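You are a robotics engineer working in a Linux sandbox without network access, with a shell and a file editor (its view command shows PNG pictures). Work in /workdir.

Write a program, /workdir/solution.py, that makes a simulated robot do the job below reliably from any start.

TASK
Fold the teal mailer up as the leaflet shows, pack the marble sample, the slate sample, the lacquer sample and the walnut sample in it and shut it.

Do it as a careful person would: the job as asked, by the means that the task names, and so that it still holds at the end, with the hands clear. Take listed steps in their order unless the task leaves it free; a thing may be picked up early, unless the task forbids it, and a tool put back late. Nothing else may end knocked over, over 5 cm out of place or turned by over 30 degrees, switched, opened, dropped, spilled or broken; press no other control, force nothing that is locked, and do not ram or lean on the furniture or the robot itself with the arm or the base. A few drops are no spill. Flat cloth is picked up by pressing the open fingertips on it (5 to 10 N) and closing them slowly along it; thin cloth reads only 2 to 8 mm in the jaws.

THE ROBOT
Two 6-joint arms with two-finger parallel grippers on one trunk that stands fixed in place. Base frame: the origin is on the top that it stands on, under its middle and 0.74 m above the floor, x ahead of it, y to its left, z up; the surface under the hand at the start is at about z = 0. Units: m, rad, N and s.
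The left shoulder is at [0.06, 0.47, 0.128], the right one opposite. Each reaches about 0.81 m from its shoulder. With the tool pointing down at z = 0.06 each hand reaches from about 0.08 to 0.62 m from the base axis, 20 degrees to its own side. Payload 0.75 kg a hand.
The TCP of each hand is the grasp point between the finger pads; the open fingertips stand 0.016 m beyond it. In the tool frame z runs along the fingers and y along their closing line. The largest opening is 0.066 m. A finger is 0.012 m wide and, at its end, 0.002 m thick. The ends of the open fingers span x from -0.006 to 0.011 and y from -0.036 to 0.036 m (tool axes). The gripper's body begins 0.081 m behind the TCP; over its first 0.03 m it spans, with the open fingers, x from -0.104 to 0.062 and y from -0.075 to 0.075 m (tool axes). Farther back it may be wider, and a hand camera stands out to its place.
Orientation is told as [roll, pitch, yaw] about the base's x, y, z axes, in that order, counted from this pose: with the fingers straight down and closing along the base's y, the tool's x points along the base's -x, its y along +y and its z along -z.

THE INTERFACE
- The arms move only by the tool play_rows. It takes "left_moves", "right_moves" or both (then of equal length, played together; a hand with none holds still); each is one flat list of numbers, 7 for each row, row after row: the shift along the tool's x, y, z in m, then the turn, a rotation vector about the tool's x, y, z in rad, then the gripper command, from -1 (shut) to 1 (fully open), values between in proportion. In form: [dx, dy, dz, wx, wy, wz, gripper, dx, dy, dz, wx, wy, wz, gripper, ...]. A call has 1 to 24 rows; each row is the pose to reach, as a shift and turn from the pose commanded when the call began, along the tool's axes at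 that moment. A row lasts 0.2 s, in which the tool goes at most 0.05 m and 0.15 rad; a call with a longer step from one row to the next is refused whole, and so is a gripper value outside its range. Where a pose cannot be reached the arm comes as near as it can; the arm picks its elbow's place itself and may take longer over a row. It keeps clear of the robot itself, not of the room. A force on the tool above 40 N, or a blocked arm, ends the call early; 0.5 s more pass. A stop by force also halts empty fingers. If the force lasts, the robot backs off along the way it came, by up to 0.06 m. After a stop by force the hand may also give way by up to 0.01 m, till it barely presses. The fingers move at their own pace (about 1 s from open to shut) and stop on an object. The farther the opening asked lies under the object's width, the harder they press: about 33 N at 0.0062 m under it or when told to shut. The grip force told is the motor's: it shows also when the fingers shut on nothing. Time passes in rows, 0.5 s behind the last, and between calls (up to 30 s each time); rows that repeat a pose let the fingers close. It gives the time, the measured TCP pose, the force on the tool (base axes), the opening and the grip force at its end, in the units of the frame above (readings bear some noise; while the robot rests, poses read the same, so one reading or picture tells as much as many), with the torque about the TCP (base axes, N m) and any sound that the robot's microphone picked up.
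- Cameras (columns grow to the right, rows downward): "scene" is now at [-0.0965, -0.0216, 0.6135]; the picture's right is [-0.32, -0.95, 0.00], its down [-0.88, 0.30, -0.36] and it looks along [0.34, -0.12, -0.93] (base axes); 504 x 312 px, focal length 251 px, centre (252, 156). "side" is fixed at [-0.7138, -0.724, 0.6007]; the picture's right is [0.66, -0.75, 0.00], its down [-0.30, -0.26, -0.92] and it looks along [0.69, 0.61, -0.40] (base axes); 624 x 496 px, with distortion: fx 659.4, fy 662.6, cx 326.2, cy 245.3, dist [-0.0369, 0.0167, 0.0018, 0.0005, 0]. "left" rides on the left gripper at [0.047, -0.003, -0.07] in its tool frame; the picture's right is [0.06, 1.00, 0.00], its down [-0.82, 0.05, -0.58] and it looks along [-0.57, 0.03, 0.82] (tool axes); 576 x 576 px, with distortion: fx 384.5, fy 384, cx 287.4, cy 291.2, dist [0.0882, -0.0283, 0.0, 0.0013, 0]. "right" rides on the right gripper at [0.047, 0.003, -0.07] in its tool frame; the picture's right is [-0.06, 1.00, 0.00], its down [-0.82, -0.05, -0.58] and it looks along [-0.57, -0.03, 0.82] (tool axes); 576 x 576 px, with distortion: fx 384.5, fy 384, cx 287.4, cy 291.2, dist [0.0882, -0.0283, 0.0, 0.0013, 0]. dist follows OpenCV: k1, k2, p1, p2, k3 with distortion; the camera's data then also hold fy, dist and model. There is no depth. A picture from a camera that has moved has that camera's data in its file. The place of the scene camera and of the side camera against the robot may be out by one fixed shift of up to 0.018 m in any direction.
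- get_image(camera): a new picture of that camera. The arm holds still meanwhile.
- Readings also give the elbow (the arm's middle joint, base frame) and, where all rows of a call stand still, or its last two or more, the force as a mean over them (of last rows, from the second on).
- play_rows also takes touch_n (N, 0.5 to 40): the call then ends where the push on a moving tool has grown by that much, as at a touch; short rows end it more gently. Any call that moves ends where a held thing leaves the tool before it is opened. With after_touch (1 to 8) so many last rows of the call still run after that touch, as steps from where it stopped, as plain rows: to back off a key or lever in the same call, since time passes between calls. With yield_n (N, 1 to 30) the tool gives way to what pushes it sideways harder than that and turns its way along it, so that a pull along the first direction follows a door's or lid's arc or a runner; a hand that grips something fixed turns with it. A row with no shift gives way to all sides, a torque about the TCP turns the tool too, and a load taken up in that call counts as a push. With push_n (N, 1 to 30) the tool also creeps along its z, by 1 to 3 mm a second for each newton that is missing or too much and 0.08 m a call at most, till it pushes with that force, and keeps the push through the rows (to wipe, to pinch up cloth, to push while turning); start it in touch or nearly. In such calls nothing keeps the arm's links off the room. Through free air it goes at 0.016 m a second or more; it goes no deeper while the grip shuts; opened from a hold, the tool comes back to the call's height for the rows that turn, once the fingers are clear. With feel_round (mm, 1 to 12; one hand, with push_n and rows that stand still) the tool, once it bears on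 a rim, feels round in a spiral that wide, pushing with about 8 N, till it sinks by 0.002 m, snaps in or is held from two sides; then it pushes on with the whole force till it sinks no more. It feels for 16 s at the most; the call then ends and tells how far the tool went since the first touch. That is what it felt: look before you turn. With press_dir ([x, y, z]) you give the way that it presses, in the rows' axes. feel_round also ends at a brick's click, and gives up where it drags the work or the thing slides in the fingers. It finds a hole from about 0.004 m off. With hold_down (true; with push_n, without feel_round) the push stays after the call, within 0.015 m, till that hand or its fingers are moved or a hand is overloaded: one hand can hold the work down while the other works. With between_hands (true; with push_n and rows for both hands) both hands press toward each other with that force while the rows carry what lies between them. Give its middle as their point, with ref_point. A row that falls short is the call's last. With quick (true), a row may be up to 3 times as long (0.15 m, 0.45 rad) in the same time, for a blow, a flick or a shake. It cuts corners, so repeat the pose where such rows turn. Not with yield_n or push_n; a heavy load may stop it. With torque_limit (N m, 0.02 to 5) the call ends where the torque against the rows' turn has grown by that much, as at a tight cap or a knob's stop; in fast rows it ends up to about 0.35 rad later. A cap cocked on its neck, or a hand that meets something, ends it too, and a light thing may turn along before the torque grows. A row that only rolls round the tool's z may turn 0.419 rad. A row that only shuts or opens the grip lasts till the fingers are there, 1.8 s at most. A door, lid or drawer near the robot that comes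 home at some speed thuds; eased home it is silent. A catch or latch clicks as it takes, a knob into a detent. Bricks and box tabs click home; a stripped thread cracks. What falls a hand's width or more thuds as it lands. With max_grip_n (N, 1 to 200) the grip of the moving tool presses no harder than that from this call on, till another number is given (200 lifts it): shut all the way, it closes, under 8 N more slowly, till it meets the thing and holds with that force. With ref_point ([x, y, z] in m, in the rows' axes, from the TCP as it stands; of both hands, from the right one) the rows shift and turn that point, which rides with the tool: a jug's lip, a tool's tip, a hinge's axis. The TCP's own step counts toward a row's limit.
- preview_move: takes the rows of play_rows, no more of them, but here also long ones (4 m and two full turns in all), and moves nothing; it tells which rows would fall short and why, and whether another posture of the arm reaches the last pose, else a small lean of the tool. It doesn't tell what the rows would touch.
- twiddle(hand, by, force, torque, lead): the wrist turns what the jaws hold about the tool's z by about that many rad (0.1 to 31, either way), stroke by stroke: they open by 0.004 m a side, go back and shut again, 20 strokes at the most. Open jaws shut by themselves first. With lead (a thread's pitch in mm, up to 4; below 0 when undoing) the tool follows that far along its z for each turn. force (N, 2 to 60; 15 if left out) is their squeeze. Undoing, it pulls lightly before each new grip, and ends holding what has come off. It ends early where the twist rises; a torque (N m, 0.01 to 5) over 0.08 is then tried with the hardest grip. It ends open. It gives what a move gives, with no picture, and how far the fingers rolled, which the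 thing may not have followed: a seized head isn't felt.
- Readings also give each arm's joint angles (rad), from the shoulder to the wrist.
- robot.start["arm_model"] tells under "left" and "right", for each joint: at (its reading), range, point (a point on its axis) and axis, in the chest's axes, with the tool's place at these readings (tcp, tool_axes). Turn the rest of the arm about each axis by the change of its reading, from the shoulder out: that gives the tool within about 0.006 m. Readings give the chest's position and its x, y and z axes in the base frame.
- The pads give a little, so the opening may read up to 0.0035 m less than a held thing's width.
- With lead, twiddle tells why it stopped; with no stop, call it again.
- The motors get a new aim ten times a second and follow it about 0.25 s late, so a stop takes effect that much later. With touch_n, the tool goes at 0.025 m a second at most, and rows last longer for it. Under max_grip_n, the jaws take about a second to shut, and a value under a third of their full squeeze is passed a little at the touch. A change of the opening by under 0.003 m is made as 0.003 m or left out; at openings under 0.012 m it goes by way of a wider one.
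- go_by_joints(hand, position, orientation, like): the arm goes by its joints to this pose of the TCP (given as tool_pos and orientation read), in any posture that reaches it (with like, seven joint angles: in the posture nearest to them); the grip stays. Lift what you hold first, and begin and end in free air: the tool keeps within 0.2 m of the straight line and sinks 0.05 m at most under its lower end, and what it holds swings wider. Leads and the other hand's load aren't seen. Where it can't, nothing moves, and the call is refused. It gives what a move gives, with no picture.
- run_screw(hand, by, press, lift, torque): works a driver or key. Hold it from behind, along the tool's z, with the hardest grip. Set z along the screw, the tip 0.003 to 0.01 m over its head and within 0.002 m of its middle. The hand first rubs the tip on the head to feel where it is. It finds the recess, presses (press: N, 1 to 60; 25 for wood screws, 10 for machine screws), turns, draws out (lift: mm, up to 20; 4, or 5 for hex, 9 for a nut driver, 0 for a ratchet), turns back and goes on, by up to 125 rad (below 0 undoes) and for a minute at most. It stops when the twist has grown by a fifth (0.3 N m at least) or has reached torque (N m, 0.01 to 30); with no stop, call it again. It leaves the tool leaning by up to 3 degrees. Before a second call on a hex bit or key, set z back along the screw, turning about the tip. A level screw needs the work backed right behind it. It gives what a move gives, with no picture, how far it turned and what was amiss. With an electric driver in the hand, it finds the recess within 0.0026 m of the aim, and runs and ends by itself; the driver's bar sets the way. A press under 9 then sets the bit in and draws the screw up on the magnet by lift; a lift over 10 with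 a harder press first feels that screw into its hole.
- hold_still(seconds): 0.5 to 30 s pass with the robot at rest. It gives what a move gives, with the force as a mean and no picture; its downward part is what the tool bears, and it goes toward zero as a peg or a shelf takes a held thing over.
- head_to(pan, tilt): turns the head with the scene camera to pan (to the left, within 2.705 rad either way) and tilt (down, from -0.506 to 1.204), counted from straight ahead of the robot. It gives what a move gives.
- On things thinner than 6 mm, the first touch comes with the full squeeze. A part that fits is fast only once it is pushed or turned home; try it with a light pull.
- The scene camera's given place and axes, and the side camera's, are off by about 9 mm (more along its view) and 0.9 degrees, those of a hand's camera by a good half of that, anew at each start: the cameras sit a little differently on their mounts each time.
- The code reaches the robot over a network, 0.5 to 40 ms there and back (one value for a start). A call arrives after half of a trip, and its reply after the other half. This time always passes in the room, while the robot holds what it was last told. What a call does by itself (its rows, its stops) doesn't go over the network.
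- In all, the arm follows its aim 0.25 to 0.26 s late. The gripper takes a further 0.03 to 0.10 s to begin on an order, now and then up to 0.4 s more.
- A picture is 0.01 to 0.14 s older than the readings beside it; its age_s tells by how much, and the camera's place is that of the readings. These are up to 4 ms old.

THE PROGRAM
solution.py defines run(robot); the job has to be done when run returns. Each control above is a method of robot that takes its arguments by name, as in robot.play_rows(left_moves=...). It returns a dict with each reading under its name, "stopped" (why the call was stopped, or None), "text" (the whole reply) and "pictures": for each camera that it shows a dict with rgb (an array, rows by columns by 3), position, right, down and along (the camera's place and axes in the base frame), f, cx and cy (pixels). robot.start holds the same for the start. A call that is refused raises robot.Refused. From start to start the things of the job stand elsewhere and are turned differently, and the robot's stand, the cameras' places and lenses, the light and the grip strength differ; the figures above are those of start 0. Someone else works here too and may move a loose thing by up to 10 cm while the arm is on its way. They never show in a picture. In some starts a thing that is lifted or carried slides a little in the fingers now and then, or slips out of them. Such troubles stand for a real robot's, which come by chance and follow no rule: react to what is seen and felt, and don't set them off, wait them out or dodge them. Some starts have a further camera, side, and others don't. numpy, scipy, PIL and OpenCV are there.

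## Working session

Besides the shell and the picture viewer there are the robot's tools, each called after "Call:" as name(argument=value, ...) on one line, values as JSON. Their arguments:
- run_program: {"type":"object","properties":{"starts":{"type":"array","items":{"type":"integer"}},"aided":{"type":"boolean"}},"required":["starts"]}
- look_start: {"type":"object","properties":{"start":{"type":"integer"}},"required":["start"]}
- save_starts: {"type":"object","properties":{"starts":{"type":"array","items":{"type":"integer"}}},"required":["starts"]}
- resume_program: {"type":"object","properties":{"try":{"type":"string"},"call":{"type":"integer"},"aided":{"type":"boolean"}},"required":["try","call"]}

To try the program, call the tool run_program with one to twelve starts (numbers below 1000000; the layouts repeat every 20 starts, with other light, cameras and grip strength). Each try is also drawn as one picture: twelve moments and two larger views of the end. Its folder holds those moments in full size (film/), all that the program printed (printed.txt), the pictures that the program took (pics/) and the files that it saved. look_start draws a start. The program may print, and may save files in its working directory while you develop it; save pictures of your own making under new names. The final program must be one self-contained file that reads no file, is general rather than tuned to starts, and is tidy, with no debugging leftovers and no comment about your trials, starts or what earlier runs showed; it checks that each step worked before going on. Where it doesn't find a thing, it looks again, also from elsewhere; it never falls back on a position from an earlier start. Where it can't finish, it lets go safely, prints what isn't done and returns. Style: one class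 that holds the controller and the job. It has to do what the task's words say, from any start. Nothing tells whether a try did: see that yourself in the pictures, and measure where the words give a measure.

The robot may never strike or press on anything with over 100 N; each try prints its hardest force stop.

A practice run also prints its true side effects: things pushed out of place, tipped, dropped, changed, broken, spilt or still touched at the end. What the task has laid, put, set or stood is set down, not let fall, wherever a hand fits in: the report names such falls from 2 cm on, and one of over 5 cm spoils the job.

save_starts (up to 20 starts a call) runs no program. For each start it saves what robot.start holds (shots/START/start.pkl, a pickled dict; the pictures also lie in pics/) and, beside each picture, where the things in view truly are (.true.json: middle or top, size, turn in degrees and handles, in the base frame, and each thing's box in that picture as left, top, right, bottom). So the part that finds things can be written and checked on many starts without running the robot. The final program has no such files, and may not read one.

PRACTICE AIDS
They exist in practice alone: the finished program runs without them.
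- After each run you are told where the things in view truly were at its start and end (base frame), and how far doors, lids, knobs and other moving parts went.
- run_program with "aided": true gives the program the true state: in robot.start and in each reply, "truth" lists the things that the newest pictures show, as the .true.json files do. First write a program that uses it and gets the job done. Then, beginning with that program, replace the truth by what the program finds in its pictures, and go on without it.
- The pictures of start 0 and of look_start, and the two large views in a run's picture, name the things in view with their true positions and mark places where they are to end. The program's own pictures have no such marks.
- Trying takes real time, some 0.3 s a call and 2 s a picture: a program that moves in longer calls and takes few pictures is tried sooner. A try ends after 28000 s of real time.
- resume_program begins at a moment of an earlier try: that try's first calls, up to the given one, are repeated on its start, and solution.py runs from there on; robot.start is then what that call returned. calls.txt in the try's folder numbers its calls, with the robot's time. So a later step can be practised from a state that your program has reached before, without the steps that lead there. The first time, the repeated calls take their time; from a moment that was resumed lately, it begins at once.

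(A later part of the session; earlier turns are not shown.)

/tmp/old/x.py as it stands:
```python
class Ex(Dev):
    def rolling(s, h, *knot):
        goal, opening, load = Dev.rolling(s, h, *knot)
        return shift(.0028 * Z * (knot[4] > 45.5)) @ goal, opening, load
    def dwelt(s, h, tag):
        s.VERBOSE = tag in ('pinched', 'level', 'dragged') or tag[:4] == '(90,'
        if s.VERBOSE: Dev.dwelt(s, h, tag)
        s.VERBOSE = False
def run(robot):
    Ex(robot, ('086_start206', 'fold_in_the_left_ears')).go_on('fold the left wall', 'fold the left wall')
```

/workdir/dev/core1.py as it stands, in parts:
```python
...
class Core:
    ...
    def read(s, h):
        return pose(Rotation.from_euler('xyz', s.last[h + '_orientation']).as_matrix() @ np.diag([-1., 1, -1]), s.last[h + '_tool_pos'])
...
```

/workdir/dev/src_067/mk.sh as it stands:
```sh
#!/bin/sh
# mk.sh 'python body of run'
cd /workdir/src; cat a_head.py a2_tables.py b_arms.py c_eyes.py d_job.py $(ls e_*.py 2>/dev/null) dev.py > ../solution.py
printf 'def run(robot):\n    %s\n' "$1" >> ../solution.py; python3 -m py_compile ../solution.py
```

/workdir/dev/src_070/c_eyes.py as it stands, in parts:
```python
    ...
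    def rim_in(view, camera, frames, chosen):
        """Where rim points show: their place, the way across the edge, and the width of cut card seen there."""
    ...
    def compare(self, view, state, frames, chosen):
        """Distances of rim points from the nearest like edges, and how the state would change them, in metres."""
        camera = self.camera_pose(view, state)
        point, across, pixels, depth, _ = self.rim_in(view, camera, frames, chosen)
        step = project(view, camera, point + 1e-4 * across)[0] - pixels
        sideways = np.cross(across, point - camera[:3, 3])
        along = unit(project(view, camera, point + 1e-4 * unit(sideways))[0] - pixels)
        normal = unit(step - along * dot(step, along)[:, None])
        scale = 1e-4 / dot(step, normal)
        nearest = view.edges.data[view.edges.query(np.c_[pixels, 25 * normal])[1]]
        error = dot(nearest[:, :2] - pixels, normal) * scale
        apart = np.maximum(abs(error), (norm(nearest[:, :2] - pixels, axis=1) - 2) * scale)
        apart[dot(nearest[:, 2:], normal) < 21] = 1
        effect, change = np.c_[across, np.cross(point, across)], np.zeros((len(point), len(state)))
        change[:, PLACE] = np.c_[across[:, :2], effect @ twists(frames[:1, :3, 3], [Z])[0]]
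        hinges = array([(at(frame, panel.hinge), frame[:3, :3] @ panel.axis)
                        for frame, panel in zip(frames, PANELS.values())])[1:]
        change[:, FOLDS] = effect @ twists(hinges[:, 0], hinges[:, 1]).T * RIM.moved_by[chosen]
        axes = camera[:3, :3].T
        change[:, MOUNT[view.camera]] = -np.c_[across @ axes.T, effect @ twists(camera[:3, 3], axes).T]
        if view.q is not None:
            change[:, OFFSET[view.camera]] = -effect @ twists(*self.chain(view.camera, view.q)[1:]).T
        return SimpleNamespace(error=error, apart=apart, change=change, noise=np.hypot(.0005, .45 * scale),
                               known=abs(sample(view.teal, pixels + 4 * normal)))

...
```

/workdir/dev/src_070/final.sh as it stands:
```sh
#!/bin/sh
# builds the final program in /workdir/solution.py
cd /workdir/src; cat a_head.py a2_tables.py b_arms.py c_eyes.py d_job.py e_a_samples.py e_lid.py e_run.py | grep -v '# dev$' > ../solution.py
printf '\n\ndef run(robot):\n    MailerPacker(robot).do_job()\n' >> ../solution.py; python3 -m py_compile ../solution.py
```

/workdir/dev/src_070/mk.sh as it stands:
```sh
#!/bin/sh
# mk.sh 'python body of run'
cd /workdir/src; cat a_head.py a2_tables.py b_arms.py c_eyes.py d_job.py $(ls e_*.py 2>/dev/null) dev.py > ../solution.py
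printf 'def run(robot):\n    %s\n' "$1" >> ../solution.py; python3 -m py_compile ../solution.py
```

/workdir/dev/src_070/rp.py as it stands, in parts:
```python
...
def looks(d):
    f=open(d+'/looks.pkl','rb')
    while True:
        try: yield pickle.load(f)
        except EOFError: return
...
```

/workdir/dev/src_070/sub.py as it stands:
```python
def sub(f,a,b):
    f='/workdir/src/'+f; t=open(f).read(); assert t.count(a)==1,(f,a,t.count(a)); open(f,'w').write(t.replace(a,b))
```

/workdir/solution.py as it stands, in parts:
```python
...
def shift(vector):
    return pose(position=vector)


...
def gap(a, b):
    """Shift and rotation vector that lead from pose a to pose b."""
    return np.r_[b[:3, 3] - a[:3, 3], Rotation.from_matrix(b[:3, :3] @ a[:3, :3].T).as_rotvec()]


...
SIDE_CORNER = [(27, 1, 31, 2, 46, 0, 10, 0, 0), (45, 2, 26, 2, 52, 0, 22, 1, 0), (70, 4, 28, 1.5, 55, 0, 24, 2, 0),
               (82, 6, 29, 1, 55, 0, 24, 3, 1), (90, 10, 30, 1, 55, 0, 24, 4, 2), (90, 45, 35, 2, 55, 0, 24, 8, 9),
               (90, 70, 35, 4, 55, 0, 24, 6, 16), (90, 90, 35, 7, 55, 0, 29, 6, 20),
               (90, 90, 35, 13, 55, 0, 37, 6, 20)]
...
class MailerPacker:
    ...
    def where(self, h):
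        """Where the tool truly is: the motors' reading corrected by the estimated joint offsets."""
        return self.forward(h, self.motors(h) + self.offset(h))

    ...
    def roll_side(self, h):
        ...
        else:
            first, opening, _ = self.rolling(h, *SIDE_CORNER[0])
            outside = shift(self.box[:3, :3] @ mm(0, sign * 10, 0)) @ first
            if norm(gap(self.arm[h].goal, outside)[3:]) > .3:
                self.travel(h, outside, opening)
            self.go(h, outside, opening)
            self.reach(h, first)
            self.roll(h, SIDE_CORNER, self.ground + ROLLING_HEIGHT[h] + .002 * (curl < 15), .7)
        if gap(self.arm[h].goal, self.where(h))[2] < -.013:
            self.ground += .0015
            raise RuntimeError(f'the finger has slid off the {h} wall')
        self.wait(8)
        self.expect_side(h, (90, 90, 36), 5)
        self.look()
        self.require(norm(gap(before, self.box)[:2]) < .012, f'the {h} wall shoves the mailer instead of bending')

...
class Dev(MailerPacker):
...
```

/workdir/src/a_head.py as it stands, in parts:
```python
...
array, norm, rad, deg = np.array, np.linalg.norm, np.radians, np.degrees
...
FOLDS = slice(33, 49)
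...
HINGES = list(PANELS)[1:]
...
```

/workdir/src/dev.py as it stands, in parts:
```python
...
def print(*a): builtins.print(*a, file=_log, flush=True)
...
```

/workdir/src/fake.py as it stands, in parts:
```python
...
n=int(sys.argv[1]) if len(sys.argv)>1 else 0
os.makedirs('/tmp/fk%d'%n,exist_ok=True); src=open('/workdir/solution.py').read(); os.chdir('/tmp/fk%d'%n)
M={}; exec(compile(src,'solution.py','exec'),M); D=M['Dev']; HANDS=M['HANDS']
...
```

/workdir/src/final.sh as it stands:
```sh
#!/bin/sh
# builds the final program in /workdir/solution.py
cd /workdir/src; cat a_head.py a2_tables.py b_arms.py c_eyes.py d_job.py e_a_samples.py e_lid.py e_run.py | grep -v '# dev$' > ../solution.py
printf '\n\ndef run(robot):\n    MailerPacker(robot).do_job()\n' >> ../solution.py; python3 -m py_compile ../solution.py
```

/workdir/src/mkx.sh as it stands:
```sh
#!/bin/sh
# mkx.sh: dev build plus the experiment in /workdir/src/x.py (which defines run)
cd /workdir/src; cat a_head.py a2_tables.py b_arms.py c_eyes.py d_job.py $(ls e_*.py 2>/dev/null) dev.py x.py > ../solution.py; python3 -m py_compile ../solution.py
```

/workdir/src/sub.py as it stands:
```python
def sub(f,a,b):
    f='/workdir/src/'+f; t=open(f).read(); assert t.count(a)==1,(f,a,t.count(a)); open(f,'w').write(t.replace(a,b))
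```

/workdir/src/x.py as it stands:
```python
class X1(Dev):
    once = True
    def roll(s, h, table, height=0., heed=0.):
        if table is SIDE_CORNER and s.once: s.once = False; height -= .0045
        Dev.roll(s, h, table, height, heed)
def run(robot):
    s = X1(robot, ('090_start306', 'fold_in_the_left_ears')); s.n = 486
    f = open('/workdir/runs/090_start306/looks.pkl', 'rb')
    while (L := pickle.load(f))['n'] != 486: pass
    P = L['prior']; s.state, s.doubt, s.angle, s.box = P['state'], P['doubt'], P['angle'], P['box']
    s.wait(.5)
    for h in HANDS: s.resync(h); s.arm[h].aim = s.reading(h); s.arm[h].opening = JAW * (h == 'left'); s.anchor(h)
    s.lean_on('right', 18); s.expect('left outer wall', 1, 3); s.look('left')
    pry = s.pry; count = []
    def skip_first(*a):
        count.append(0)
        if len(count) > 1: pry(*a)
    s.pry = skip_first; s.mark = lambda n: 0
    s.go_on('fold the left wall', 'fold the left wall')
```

```bash
cd /workdir/src; python3 - <<'E'
s=open('x.py').read()
s=s.replace("if table is SIDE_CORNER and s.once: s.once = False; height -= .0045","if table is SIDE_CORNER and s.once:\n            s.once = False; Dev.roll(s, h, table[:6], height - .003, heed); Dev.roll(s, h, table[5:], height - .016, heed); s.arm[h].goal = shift(.016 * Z) @ s.arm[h].goal; return")
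s=s.replace("if gap","if gap")
open('x.py','w').write(s)
E
./mkx.sh; python3 - <<'E'
s=open('/workdir/solution.py').read()
s=s.replace("if gap(self.arm[h].goal, self.where(h))[2] < -.013:","if gap(self.arm[h].goal, self.where(h))[2] < -.013 or not self.__dict__.setdefault('zz', []) and not self.zz.append(1):")
open('/workdir/solution.py','w').write(s)
E
```

```text
(no output)
```

Call:
resume_program(try="090_start306", call=486, aided=true)

```text
start 306: the program ran to its end; ended at 833 s after 127 calls; force stops 3, the hardest at 43 N; side effects: mailer front is still touched; picture: runs/096_start306/film.png
truly, at the start (base frame, m): teal mailer middle [0.119, 0.174, 0.002], turned -118.0 degrees; marble sample middle [0.074, -0.129, 0.014], turned -96.0 degrees; teal mailer inside top [0.123, 0.172, 0.003], turned -118.0 degrees; slate sample middle [0.154, -0.221, 0.014], turned -96.0 degrees; lacquer sample middle [0.061, -0.206, 0.014], turned -102.0 degrees; walnut sample middle [0.167, -0.144, 0.014], turned -102.0 degrees; blue pyjama top middle [0.324, -0.4, 0.029], its own corners (two of the hem, then the upper outer ends) [[0.372, -0.42, 0.002], [0.306, -0.414, 0.001], [0.238, -0.42, 0.001], [0.389, -0.362, 0.001]], the middle of its top edge [0.269, -0.385, 0.022], 20% lying open; teal mailer tuck flap middle [0.359, 0.046, 0.002], turned to -0.0 degrees (shut 90.0, open 0.0); teal mailer lid middle [0.282, 0.087, 0.002], turned to -0.0 degrees (shut 90.0, open 0.0); mailer leaflet middle [0.524, 0.154, 0.133], turned -90.0 degrees; teal mailer left lid wing middle [0.335, 0.184, 0.002], turned to 0.0 degrees (shut 90.0, open 0.0); teal mailer back wall middle [0.202, 0.13, 0.002], turned to -0.0 degrees (shut 90.0, open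 0.0); teal mailer right lid wing middle [0.231, -0.011, 0.002], turned to 0.0 degrees (shut 90.0, open 0.0); teal mailer left back ear middle [0.258, 0.239, 0.002], turned to 0.0 degrees (shut 90.0, open 0.0); teal mailer right back ear middle [0.143, 0.023, 0.002], turned to 0.0 degrees (shut 90.0, open 0.0); teal mailer left outer wall middle [0.18, 0.289, 0.002], turned to 0.0 degrees (shut 90.0, open 0.0)
truly, at the end (base frame, m): teal mailer middle [0.249, 0.083, 0.002], turned -101.0 degrees; marble sample middle [0.074, -0.129, 0.014], turned -96.0 degrees; teal mailer inside top [0.253, 0.083, 0.003], turned -101.0 degrees; slate sample middle [0.154, -0.221, 0.014], turned -96.0 degrees; lacquer sample middle [0.061, -0.206, 0.014], turned -102.0 degrees; walnut sample middle [0.167, -0.144, 0.014], turned -102.0 degrees; teal mailer front wall middle [0.189, 0.095, 0.033], turned to 89.5 degrees (shut 90.0, open 0.0); teal mailer left wall top middle [0.267, 0.177, 0.065], turned to 82.2 degrees (shut 90.0, open 0.0); teal mailer right front ear middle [0.198, -0.004, 0.032], turned to 89.5 degrees (shut 90.0, open 0.0); teal mailer left front ear middle [0.233, 0.183, 0.032], turned to 89.5 degrees (shut 90.0, open 0.0); teal mailer left inner wall middle [0.266, 0.173, 0.034], turned to 97.1 degrees (shut 90.0, open 0.0); teal mailer left outer wall middle [0.268, 0.18, 0.033], turned to 89.6 degrees (shut 90.0, open 0.0); teal mailer right inner wall middle [0.232, -0.006, 0.035], turned to 99.0 degrees (shut 90.0, open 0.0); teal mailer right wall top middle [0.232, -0.01, 0.065], turned to 80.3 degrees (shut 90.0, open 0.0); teal mailer right outer wall middle [0.231, -0.013, 0.033], turned to 89.6 degrees (shut 90.0, open 0.0); teal mailer left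 back ear middle [0.301, 0.17, 0.032], turned to 89.5 degrees (shut 90.0, open 0.0)
truly, parts that move: teal mailer tuck flap turns from 90 (shut) to 0 (open) degrees: -0 at the start, -0.8 to -0 on the way, -0.8 at the end; teal mailer lid turns from 90 (shut) to 0 (open) degrees: -0 at the start, -0 to 0.4 on the way, 0.4 at the end; teal mailer left lid wing turns from 90 (shut) to 0 (open) degrees: 0 at the start, 0 to 0.2 on the way, 0.2 at the end; teal mailer back wall turns from 90 (shut) to 0 (open) degrees: -0 at the start, -0 to 89.1 on the way, 89.1 at the end; teal mailer right lid wing turns from 90 (shut) to 0 (open) degrees: 0 at the start, 0 to 1.1 on the way, 1.1 at the end; teal mailer left back ear turns from 90 (shut) to 0 (open) degrees: 0 at the start, 0 to 106.9 on the way, 89.5 at the end; teal mailer right back ear turns from 90 (shut) to 0 (open) degrees: 0 at the start, 0 to 89.5 on the way, 89.5 at the end; teal mailer left outer wall turns from 90 (shut) to 0 (open) degrees: 0 at the start, 0 to 90.9 on the way, 89.6 at the end
```

```bash
cd /workdir; cut -c1-160 runs/096_start306/log.txt | tail -n +16 | head -90
```

```text
L 537 carry<hold_for [249  89 -10] e [ 0.9 -2.3 -0.3] s73 liwa -12(+21) lwat 1(-13) 
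  at 543 (45, 2, 26) lift -1.3 l tip [-19.4 155.8  42.2] err [ 0.  -0.5 -0.3] F 2 w 22.9
  at 544 (70, 4, 28) lift -1.1 l tip [-21.7 128.5  56.8] err [-1.6 -1.3 -1.3] F 5 w 22.8
  at 545 (82, 6, 29) lift -0.4 l tip [-22.6 114.6  60.7] err [-2.5 -0.5 -1.3] F 4 w 22.8
  at 546 (90, 10, 30) lift -0.1 l tip [-22.1 105.6  61.6] err [-2.   1.  -1.3] F 8 w 22.6
  at 547 (90, 45, 35) lift -0.1 l tip [-20.9 103.   60.2] err [-0.9  4.3 -1. ] F 23 w 23.6
  at 548 (90, 70, 35) lift -14.3 l tip [-19.2  93.9  52.4] err [ 0.8 -0.6  9.2] F 40 w 27.8
  !! 549 roll<roll stopped in row 3 (left hand): the force on the tool passed its limit at 40 N (the readings are from after the stop)
  !! 550 roll<roll stopped in row 4 (left hand): the force on the tool passed its limit at 43 N (the readings are from after the stop)
  at 551 (90, 90, 35) lift -14.3 l tip [-17.9  93.6  51.9] err [ 1.9  0.6 16.1] F 40 w 29.5
  !! 552 roll<roll stopped in row 1 (left hand): the force on the tool passed its limit at 40 N (the readings are from after the stop)
  at 553 (90, 90, 35) lift -14.3 l tip [-18.   85.1  40.1] err [ 1.9 -5.3 11.1] F 19 w 38.4
Trying to fold the left wall: the finger has slid off the left wall.
L 562 regroup [248  85 -11] e [ 0.  -2.5  0.2] s77 l77 r22 liwa 4(+3) lwat 57(-4) lowa 51(+0) 
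L 567 regroup [248  85 -11] e [ 0.4 -2.7  0.4] s79  
L 570 approach<grip_front_wall [248  85 -11] e [ 0.2 -2.4  0.4] s62 r53  
L 576 grip_front_wall<hold_for [250  85 -11] e [ 0.3 -1.7  0.2] s70  TILT 1
  at 585 (45, 2, 26) lift 1.2 l tip [-19.1 155.3  45.1] err [ 0.2 -1.   0.2] F 3 w 21.6
  at 586 (70, 4, 28) lift 1.0 l tip [-20.9 128.6  60.3] err [-0.8 -1.1  0.1] F 3 w 24.6
  at 587 (82, 6, 29) lift 1.1 l tip [-20.9 113.3  63.5] err [-0.9 -1.7 -0. ] F 4 w 24.6
  at 588 (90, 10, 30) lift 1.2 l tip [-22.  103.3  64.7] err [-1.9 -1.2  0.5] F 5 w 24.6
  at 589 (90, 45, 35) lift 1.2 l tip [-23.2  96.2  57.8] err [-3.  -2.7 -4.5] F 4 w 23.2
  at 590 (90, 70, 35) lift 1.2 l tip [-23.3  96.1  54.7] err [-3.1  1.2 -3.7] F 17 w 24.4
  at 591 (90, 90, 35) lift 1.2 l tip [-22.7  91.7  46.6] err [-2.5 -1.8 -4.1] F 19 w 31.5
  at 592 (90, 90, 35) lift 1.2 l tip [-23.8  88.7  39.4] err [-3.6 -2.3 -4.5] F 19 w 37.9
L 594 roll_side<fold_side [249  84 -11] e [ 1.4 -1.4 -0.2] s74 lowa 88(+0) lwat 91(-2) liwa 50(-14) 
  at 595 (90, 89, 37) lift 0.0 l tip [-24.8  89.9  43.4] err [-7.2 -0.9 -7.2] F 4 w 26.0
  !! 596 roll<roll stopped in row 3 (left hand): the held thing left the tool
  at 597 (90, 88, 42) lift 0.0 l tip [-16.   84.3  46.2] err [-3.2 -3.4 -3.2] F 7 w 25.2
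  at 598 (90, 88, 50) lift 0.0 l tip [-9.4 77.8 34.7] err [ 1.  -3.2  1.5] F 7 w 36.9
  !! 599 roll<roll stopped in row 6 (left hand): the held thing left the tool
  at 600 (90, 90, 68) lift 0.0 l tip [-9.3 84.6 33.3] err [ 0.3 -3.8  0.6] F 1 w 21.7
  at 604 trimmed l tip [-10.1  85.6  33.3] err [-0.5 -3.   0.7] F 5 w 21.7
  at 605 pinched l tip [-10.9  90.   36.9] err [-1.3 -5.1  1.2] F 7 w 13.7
  at 606 level l tip [-10.9  92.7  34.9] err [-1.3 -2.3  2.4] F 12 w 8.9
  !! 607 pinch_side<fold_side heard: click, click
  at 607 dragged l tip [-10.1  92.9  25.3] err [-0.5 -2.   2.8] F 21 w 9.0
L 613 fold_side [250  82 -11] e [ 0.9 -1.2 -0.2] s71 l96 lwat 82(-0) liwa 97(+1) 
The mailer is packed and shut.
```

```bash
cd /workdir/src; cat > /tmp/pl.py <<'E'
import sys,glob,pickle,re
sys.argv=['x']; exec(open('/workdir/src/rp.py').read().split("if __name__")[0])
out=[]
for d in sorted(glob.glob('/workdir/runs/089_start*')+glob.glob('/workdir/runs/090_start*')):
    for L in looks(d):
        if L['who'].startswith('press_lid'):
            e=dict(zip(HINGES,deg(L['post'][FOLDS]))); out.append('%s:%d l%.0f t%.0f b%.0f'%(d[-3:],L['n'],e['lid'],e['tuck flap'],e['back wall']))
print(' | '.join(out))
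E
python3 /tmp/pl.py; python3 rp.py 090 304 820,829 lsr
```

```text
208:823 l90 t86 b90 | 210:833 l90 t86 b91 | 211:889 l91 t86 b90 | 212:774 l90 t86 b90 | 213:1008 l90 t85 b90 | 214:778 l90 t86 b90 | 215:830 l90 t85 b90 | 216:806 l90 t86 b90 | 217:838 l90 t86 b90 | 219:817 l90 t86 b91 | 226:791 l92 t86 b90 | 227:804 l90 t87 b91 | 300:765 l99 t85 b90 | 301:796 l90 t86 b90 | 302:802 l90 t86 b90 | 303:813 l91 t86 b90 | 304:820 l68 t98 b91 | 305:813 l90 t87 b91 | 306:974 l90 t85 b90 | 309:802 l90 t87 b91 | 311:854 l90 t86 b90 | 313:791 l91 t86 b90 | 316:792 l91 t86 b90 | 318:805 l89 t85 b90
820 {'scene': 0.77, 'left': 0.61} {'right lid wing': (89, -6), 'left lid wing': (89, -4)}
829 {'scene': 0.77, 'left': 0.67, 'right': 0.86} {'right wall top': (81, -5), 'left wall top': (82, 5), 'right lid wing': (89, -6), 'right back ear': (90, -5), 'left lid wing': (89, -4)}
```

View /tmp/m.png

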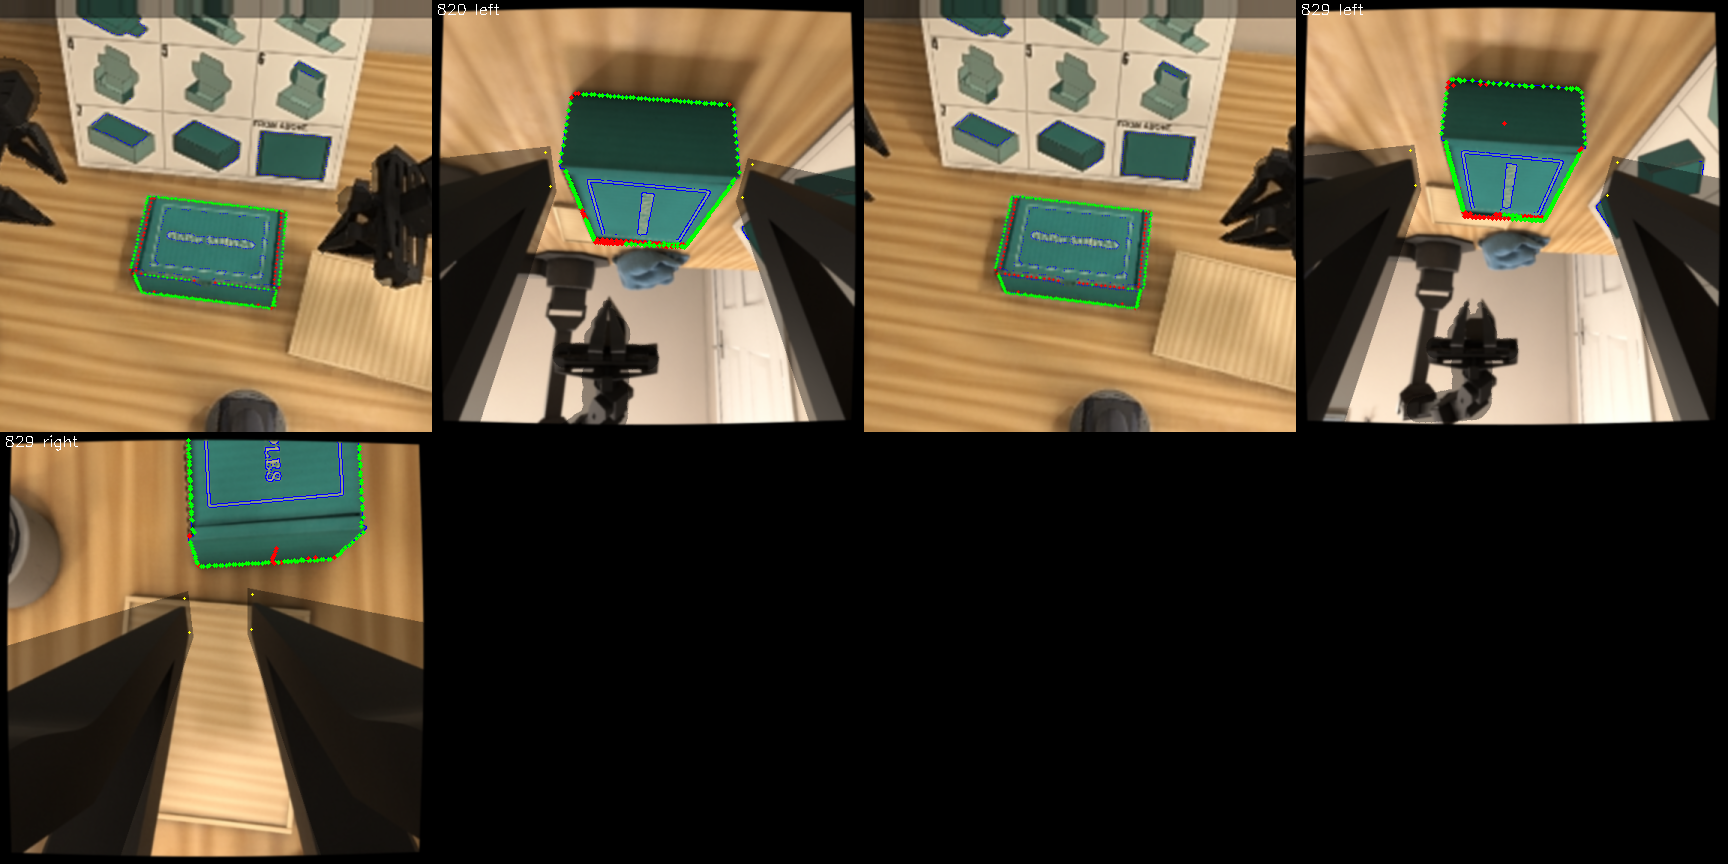

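```bash
cd /workdir/src; ./mk.sh "Dev(robot).go_on()"; OMP_NUM_THREADS=1 timeout 500 python3 fake.py 7 2>&1 | grep -v JOINTS | tail -4; ./final.sh; cd ..; wc solution.py; awk 'length>120{print FILENAME": "FNR}' solution.py; python3 -m pyflakes solution.py 2>&1 | head; grep -n "dev\|dwelt\|open(\|pickle\|truth\|print(" solution.py; python3 - <<'E'
import ast,re
s=open('/workdir/solution.py').read(); t=ast.parse(s)
names=[n.name for n in ast.walk(t) if isinstance(n,ast.FunctionDef)]+[x.id for n in t.body if isinstance(n,ast.Assign) for tt in n.targets for x in ast.walk(tt) if isinstance(x,ast.Name)]
print('used once:',[n for n in set(names) if len(re.findall(r'\b%s\b'%n,s))<2])
attrs=set(re.findall(r'self\.(\w+)',s)); print('attrs once:',[a for a in attrs if len(re.findall(r'\b%s\b'%a,s))<2])
print([n.name for n in t.body if isinstance(n,ast.ClassDef)])
for f in ast.walk(t):
    if isinstance(f,ast.FunctionDef):
        loads={x.id for x in ast.walk(f) if isinstance(x,ast.Name) and isinstance(x.ctx,ast.Load)}
        un=[x.id for x in ast.walk(f) if isinstance(x,ast.Name) and isinstance(x.ctx,ast.Store) and x.id not in loads and x.id!='_']+[a.arg for a in f.args.args if a.arg not in loads and a.arg!='self']
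        if un: print(f.name,un)
E
grep -n "#" solution.py | cut -c1-170
```

```text
Trying to shut the lid: the lid does not stay shut.
Trying to shut the lid: the lid does not stay shut.
Not done: shut the lid.
time 1059
 1703 10814 87956 solution.py
python3.13: No module named pyflakes
1667:                print(f'Trying to {words}: {trouble}.')
1699:        print(f'Not done: {undone}.' if undone else 'The mailer is packed and shut.')
used once: ['__init__']
attrs once: []
['MailerPacker']
compare ['depth']
24:FRICTION = array([.0045, .026, .008, 0, 0, .002])  # rad by which each joint trails its command
25:STIFFNESS = array([95., 265, 200, 25, 45, 10])  # N m per rad
26:PACE = array([12, 12, 10, 7, 7, 6])  # rows per rad in free air
27:TIP = array([.005, 0, .016])  # middle of the fingertips in the tool frame
30:CREASE = 2.4  # N m per rad for each metre of fold line
33:# Where each quantity sits in the estimated state.
273:# Back wall angle -> angle of the gripped ear, slant of the fingers in the ear's plane.
277:# Flap angle -> spot that is pushed (u, v in the flat blank) and the hand's tilt, heading and roll.
291:# Angles of outer wall, wall top and inner wall; the finger's reach along the inner wall; the hand's tilt and
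292:# forward lean; its opening; its push inward and downward.
304:# Angles of lid and tuck flap; the hand's tilt; the finger's reach along the flap; its push backward and downward.
314:# Each sample's brightness, red over blue and red over green, against the wood round it.
343:    # ------------------------------------------------------------------ kinematics
399:    # ------------------------------------------------------------------ motion
438:                batch = [row for _, row in rows[:21]]  # less than half a turn in a call
582:    # ------------------------------------------------------------------ routes through free air
612:            ceiling = .18 - z[0] if self.carrying else 1  # what may slip is carried low
624:            after -= 2 * np.pi * unit(after) if before @ after < -1 else 0  # on past half a turn
660:        # With the wrist nearly straight a pose leaves the joints open, so up to there they are named.
669:    # ------------------------------------------------------------------ seeing
781:                # Each picture may also be a little off as a whole.
867:    # ------------------------------------------------------------------ common moves
961:        self.ground = np.clip(.7 * edge[2], -.001, .001)  # where this hand has felt the table
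1015:    # ------------------------------------------------------------------ finding the mailer
1056:    # ------------------------------------------------------------------ back and front wall
1139:        # The ear has been bent backwards; bend it forwards again.
1177:    # ------------------------------------------------------------------ ears and side walls
1284:            # The wall has been rolled before and curls away from the upper finger, so the lower one raises it.
1320:                # A grip that just slides drags the inner wall down with it.
1357:    # ------------------------------------------------------------------ samples
1518:    # ------------------------------------------------------------------ lid
1585:        opening += np.interp(tuck, (102, 112), (.01, 0))  # room for the rear finger to pass the lid's edge
1627:        # Seen from low at the side, a lid that has sprung up shows against the table.
1632:    # ------------------------------------------------------------------ the job
```

```bash
cd /workdir/src; PYTHONPATH=. python3 - <<'E'
from sub import sub
sub('c_eyes.py', "point, across, pixels, depth, _ = self.rim_in(view, camera, frames, chosen)", "point, across, pixels = self.rim_in(view, camera, frames, chosen)[:3]")
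E
./final.sh; cp ../solution.py /workdir/final_v1.py; md5sum ../solution.py; tail -5 ../solution.py
```

```text
6455d7f0e66832dd56ee49e42f5f4998  ../solution.py
        print(f'Not done: {undone}.' if undone else 'The mailer is packed and shut.')


def run(robot):
    MailerPacker(robot).do_job()
```

Call:
run_program(starts=[1000,1001,1002,1003,1004,1005,1006,1007,1008,1009], aided=false)

```text
start 1000: the program ran to its end; ended at 1097 s after 774 calls; force stops 1, the hardest at 40 N; side effects: none; picture: runs/097_start1000/film.png
truly, at the start (base frame, m): teal mailer middle [0.125, 0.146, 0.002], turned -92.0 degrees; marble sample middle [0.141, -0.23, 0.014], turned 179.0 degrees; teal mailer inside top [0.129, 0.146, 0.003], turned -92.0 degrees; slate sample middle [0.056, -0.318, 0.014], turned 179.0 degrees; lacquer sample middle [0.063, -0.225, 0.014], turned 173.0 degrees; walnut sample middle [0.134, -0.324, 0.014], turned 173.0 degrees; fingertip towel middle [0.454, 0.679, 0.019], its own corners [[0.475, 0.755, 0.003], [0.546, 0.674, 0.003], [0.334, 0.617, 0.003], [0.464, 0.736, 0.029]], 33% lying open; blue pyjama top middle [0.324, -0.4, 0.029], its own corners (two of the hem, then the upper outer ends) [[0.372, -0.42, 0.002], [0.306, -0.414, 0.001], [0.238, -0.42, 0.001], [0.389, -0.362, 0.001]], the middle of its top edge [0.269, -0.385, 0.022], 20% lying open; teal mailer left lid wing middle [0.315, 0.249, 0.002], turned to 0.0 degrees (shut 90.0, open 0.0); fingertip towel middle [0.28, 0.71, 0.023], its own corners [[0.336, 0.695, 0.003], [0.292, 0.608, 0.003], [0.227, 0.621, 0.003], [0.358, 0.745, 0.003]], 27% lying open; teal mailer left back ear middle [0.222, 0.265, 0.002], turned to 0.0 degrees (shut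 90.0, open 0.0); teal mailer left inner wall middle [0.133, 0.345, 0.002], turned to 0.0 degrees (shut 90.0, open 0.0); teal mailer left wall top middle [0.132, 0.311, 0.002], turned to 0.0 degrees (shut 90.0, open 0.0); teal mailer left outer wall middle [0.13, 0.276, 0.002], turned to 0.0 degrees (shut 90.0, open 0.0); teal mailer tuck flap middle [0.397, 0.135, 0.002], turned to -0.0 degrees (shut 90.0, open 0.0); teal mailer lid middle [0.309, 0.139, 0.002], turned to -0.0 degrees (shut 90.0, open 0.0)
truly, at the end (base frame, m): teal mailer middle [0.242, 0.07, 0.002], turned -90.0 degrees; marble sample middle [0.275, 0.109, 0.011], turned -180.0 degrees; teal mailer inside top [0.246, 0.07, 0.003], turned -90.0 degrees; slate sample middle [0.275, 0.035, 0.011], turned -88.0 degrees; lacquer sample middle [0.224, 0.107, 0.011], turned 0.0 degrees; walnut sample middle [0.222, 0.036, 0.011], turned -89.0 degrees; blue pyjama top middle [0.324, -0.4, 0.029], its own corners (two of the hem, then the upper outer ends) [[0.372, -0.42, 0.002], [0.306, -0.414, 0.001], [0.238, -0.42, 0.001], [0.389, -0.362, 0.001]], the middle of its top edge [0.269, -0.385, 0.022], 20% lying open; teal mailer left wall top middle [0.241, 0.166, 0.065], turned to 80.6 degrees (shut 90.0, open 0.0); teal mailer left back ear middle [0.274, 0.166, 0.031], turned to 89.6 degrees (shut 90.0, open 0.0); teal mailer left outer wall middle [0.241, 0.169, 0.033], turned to 89.6 degrees (shut 90.0, open 0.0); fingertip towel middle [0.28, 0.71, 0.023], its own corners [[0.336, 0.695, 0.003], [0.292, 0.608, 0.003], [0.227, 0.621, 0.003], [0.358, 0.745, 0.003]], 27% lying open; sample board middle [0.099, -0.274, 0.005], turned 176.0 degrees; teal mailer left inner wall middle [0.241, 0.162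, 0.035], turned to 98.6 degrees (shut 90.0, open 0.0); teal mailer left lid wing middle [0.241, 0.158, 0.039], turned to 89.1 degrees (shut 90.0, open 0.0); teal mailer left front ear middle [0.207, 0.165, 0.032], turned to 89.5 degrees (shut 90.0, open 0.0); fingertip towel middle [0.454, 0.679, 0.019], its own corners [[0.475, 0.755, 0.003], [0.546, 0.674, 0.003], [0.334, 0.617, 0.003], [0.464, 0.736, 0.029]], 33% lying open
truly, parts that move: teal mailer left lid wing turns from 90 (shut) to 0 (open) degrees: 0 at the start, 0 to 156.7 on the way, 89.1 at the end; teal mailer left back ear turns from 90 (shut) to 0 (open) degrees: 0 at the start, -16.7 to 155.4 on the way, 89.6 at the end; teal mailer left inner wall turns from 90 (shut) to 0 (open) degrees: 0 at the start, 0 to 124.2 on the way, 98.6 at the end; teal mailer left wall top turns from 90 (shut) to 0 (open) degrees: 0 at the start, -0.4 to 98.9 on the way, 80.6 at the end; teal mailer left outer wall turns from 90 (shut) to 0 (open) degrees: 0 at the start, -0.1 to 90.5 on the way, 89.6 at the end; teal mailer tuck flap turns from 90 (shut) to 0 (open) degrees: -0 at the start, -3.4 to 121.8 on the way, 88.6 at the end; teal mailer lid turns from 90 (shut) to 0 (open) degrees: -0 at the start, -6.8 to 91 on the way, 91 at the end; teal mailer back wall turns from 90 (shut) to 0 (open) degrees: -0 at the start, -0 to 149.8 on the way, 91.2 at the end
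The mailer is packed and shut.

start 1001: the program ran to its end; ended at 1097 s after 779 calls; force stops 0; side effects: none; picture: runs/097_start1001/film.png
truly, at the start (base frame, m): teal mailer middle [0.065, 0.177, 0.002], turned -85.0 degrees; marble sample middle [0.039, -0.116, 0.014], turned -92.0 degrees; teal mailer inside top [0.069, 0.177, 0.003], turned -85.0 degrees; slate sample middle [0.126, -0.202, 0.014], turned -92.0 degrees; lacquer sample middle [0.033, -0.194, 0.014], turned -98.0 degrees; walnut sample middle [0.133, -0.124, 0.014], turned -98.0 degrees; teal mailer right lid wing middle [0.258, 0.082, 0.002], turned to 0.0 degrees (shut 90.0, open 0.0); teal mailer tuck flap middle [0.336, 0.199, 0.002], turned to -0.0 degrees (shut 90.0, open 0.0); teal mailer lid middle [0.248, 0.192, 0.002], turned to -0.0 degrees (shut 90.0, open 0.0); mailer leaflet middle [0.532, 0.239, 0.133], turned -100.0 degrees; teal mailer right back ear middle [0.166, 0.062, 0.002], turned to 0.0 degrees (shut 90.0, open 0.0); teal mailer back wall middle [0.157, 0.184, 0.002], turned to -0.0 degrees (shut 90.0, open 0.0); blue pyjama top middle [0.324, -0.4, 0.029], its own corners (two of the hem, then the upper outer ends) [[0.372, -0.42, 0.002], [0.306, -0.414, 0.001], [0.238, -0.42, 0.001], [0.389, -0.362, 0.001]], the middle of its top edge [0.269, -0.385, 0.022], 20% lying open; teal mailer left lid wing middle [0.241, 0.302, 0.002], turned to 0.0 degrees (shut 90.0, open 0.0); teal mailer right outer wall middle [0.075, 0.047, 0.002], turned to 0.0 degrees (shut 90.0, open 0.0); teal mailer right wall top middle [0.078, 0.012, 0.002], turned to 0.0 degrees (shut 90.0, open 0.0)
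truly, at the end (base frame, m): teal mailer middle [0.242, 0.065, 0.002], turned -91.0 degrees; marble sample middle [0.277, 0.102, 0.011], turned -179.0 degrees; teal mailer inside top [0.246, 0.065, 0.003], turned -91.0 degrees; slate sample middle [0.28, 0.03, 0.011], turned -1.0 degrees; lacquer sample middle [0.223, 0.101, 0.011], turned 179.0 degrees; walnut sample middle [0.223, 0.029, 0.011], turned 0.0 degrees; blue pyjama top middle [0.324, -0.4, 0.029], its own corners (two of the hem, then the upper outer ends) [[0.372, -0.42, 0.002], [0.306, -0.414, 0.001], [0.238, -0.42, 0.001], [0.389, -0.362, 0.001]], the middle of its top edge [0.269, -0.385, 0.022], 20% lying open; mailer leaflet middle [0.532, 0.239, 0.133], turned -100.0 degrees; teal mailer left wall top middle [0.244, 0.16, 0.065], turned to 82.5 degrees (shut 90.0, open 0.0); teal mailer left back ear middle [0.277, 0.16, 0.031], turned to 89.6 degrees (shut 90.0, open 0.0); teal mailer left outer wall middle [0.244, 0.164, 0.033], turned to 89.6 degrees (shut 90.0, open 0.0); fingertip towel middle [0.28, 0.71, 0.023], its own corners [[0.336, 0.695, 0.003], [0.292, 0.608, 0.003], [0.227, 0.621, 0.003], [0.358, 0.745, 0.003]], 27% lying open; teal mailer left inner wall middle [0.244, 0.157, 0.034], turned to 96.8 degrees (shut 90.0, open 0.0); teal mailer left lid wing middle [0.244, 0.153, 0.039], turned to 89.1 degrees (shut 90.0, open 0.0); fingertip towel middle [0.454, 0.679, 0.019], its own corners [[0.475, 0.755, 0.003], [0.546, 0.674, 0.003], [0.334, 0.617, 0.003], [0.464, 0.736, 0.029]], 33% lying open; teal mailer left front ear middle [0.209, 0.161, 0.032], turned to 89.5 degrees (shut 90.0, open 0.0)
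truly, parts that move: teal mailer right lid wing turns from 90 (shut) to 0 (open) degrees: 0 at the start, 0 to 157 on the way, 89.1 at the end; teal mailer tuck flap turns from 90 (shut) to 0 (open) degrees: -0 at the start, -1 to 120.7 on the way, 88.6 at the end; teal mailer lid turns from 90 (shut) to 0 (open) degrees: -0 at the start, -5.4 to 91 on the way, 91 at the end; teal mailer right back ear turns from 90 (shut) to 0 (open) degrees: 0 at the start, -34.6 to 152.7 on the way, 89.6 at the end; teal mailer back wall turns from 90 (shut) to 0 (open) degrees: -0 at the start, -0 to 149.1 on the way, 91.2 at the end; teal mailer left lid wing turns from 90 (shut) to 0 (open) degrees: 0 at the start, 0 to 155.8 on the way, 89.1 at the end; teal mailer right outer wall turns from 90 (shut) to 0 (open) degrees: 0 at the start, -0.1 to 91.2 on the way, 89.6 at the end; teal mailer right wall top turns from 90 (shut) to 0 (open) degrees: 0 at the start, -0.9 to 95.7 on the way, 83.9 at the end
The mailer is packed and shut.

start 1002: the program ran to its end; ended at 1164 s after 822 calls; force stops 0; side effects: none; picture: runs/097_start1002/film.png
truly, at the start (base frame, m): teal mailer middle [0.103, 0.174, 0.002], turned -103.0 degrees; marble sample middle [0.26, -0.118, 0.014], turned -173.0 degrees; teal mailer inside top [0.107, 0.173, 0.003], turned -103.0 degrees; slate sample middle [0.188, -0.216, 0.014], turned -173.0 degrees; lacquer sample middle [0.182, -0.123, 0.014], turned -179.0 degrees; walnut sample middle [0.266, -0.211, 0.014], turned -179.0 degrees; teal mailer tuck flap middle [0.367, 0.111, 0.002], turned to -0.0 degrees (shut 90.0, open 0.0); teal mailer lid middle [0.282, 0.131, 0.002], turned to -0.0 degrees (shut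 90.0, open 0.0); mailer leaflet middle [0.534, 0.164, 0.133], turned -83.0 degrees; sample board middle [0.224, -0.167, 0.005], turned -176.0 degrees; teal mailer right lid wing middle [0.257, 0.024, 0.002], turned to 0.0 degrees (shut 90.0, open 0.0); teal mailer left lid wing middle [0.309, 0.239, 0.002], turned to 0.0 degrees (shut 90.0, open 0.0); teal mailer back wall middle [0.193, 0.153, 0.002], turned to -0.0 degrees (shut 90.0, open 0.0); blue pyjama top middle [0.324, -0.4, 0.029], its own corners (two of the hem, then the upper outer ends) [[0.372, -0.42, 0.002], [0.306, -0.414, 0.001], [0.238, -0.42, 0.001], [0.389, -0.362, 0.001]], the middle of its top edge [0.269, -0.385, 0.022], 20% lying open; teal mailer right back ear middle [0.163, 0.034, 0.002], turned to 0.0 degrees (shut 90.0, open 0.0); teal mailer left back ear middle [0.22, 0.272, 0.002], turned to 0.0 degrees (shut 90.0, open 0.0)
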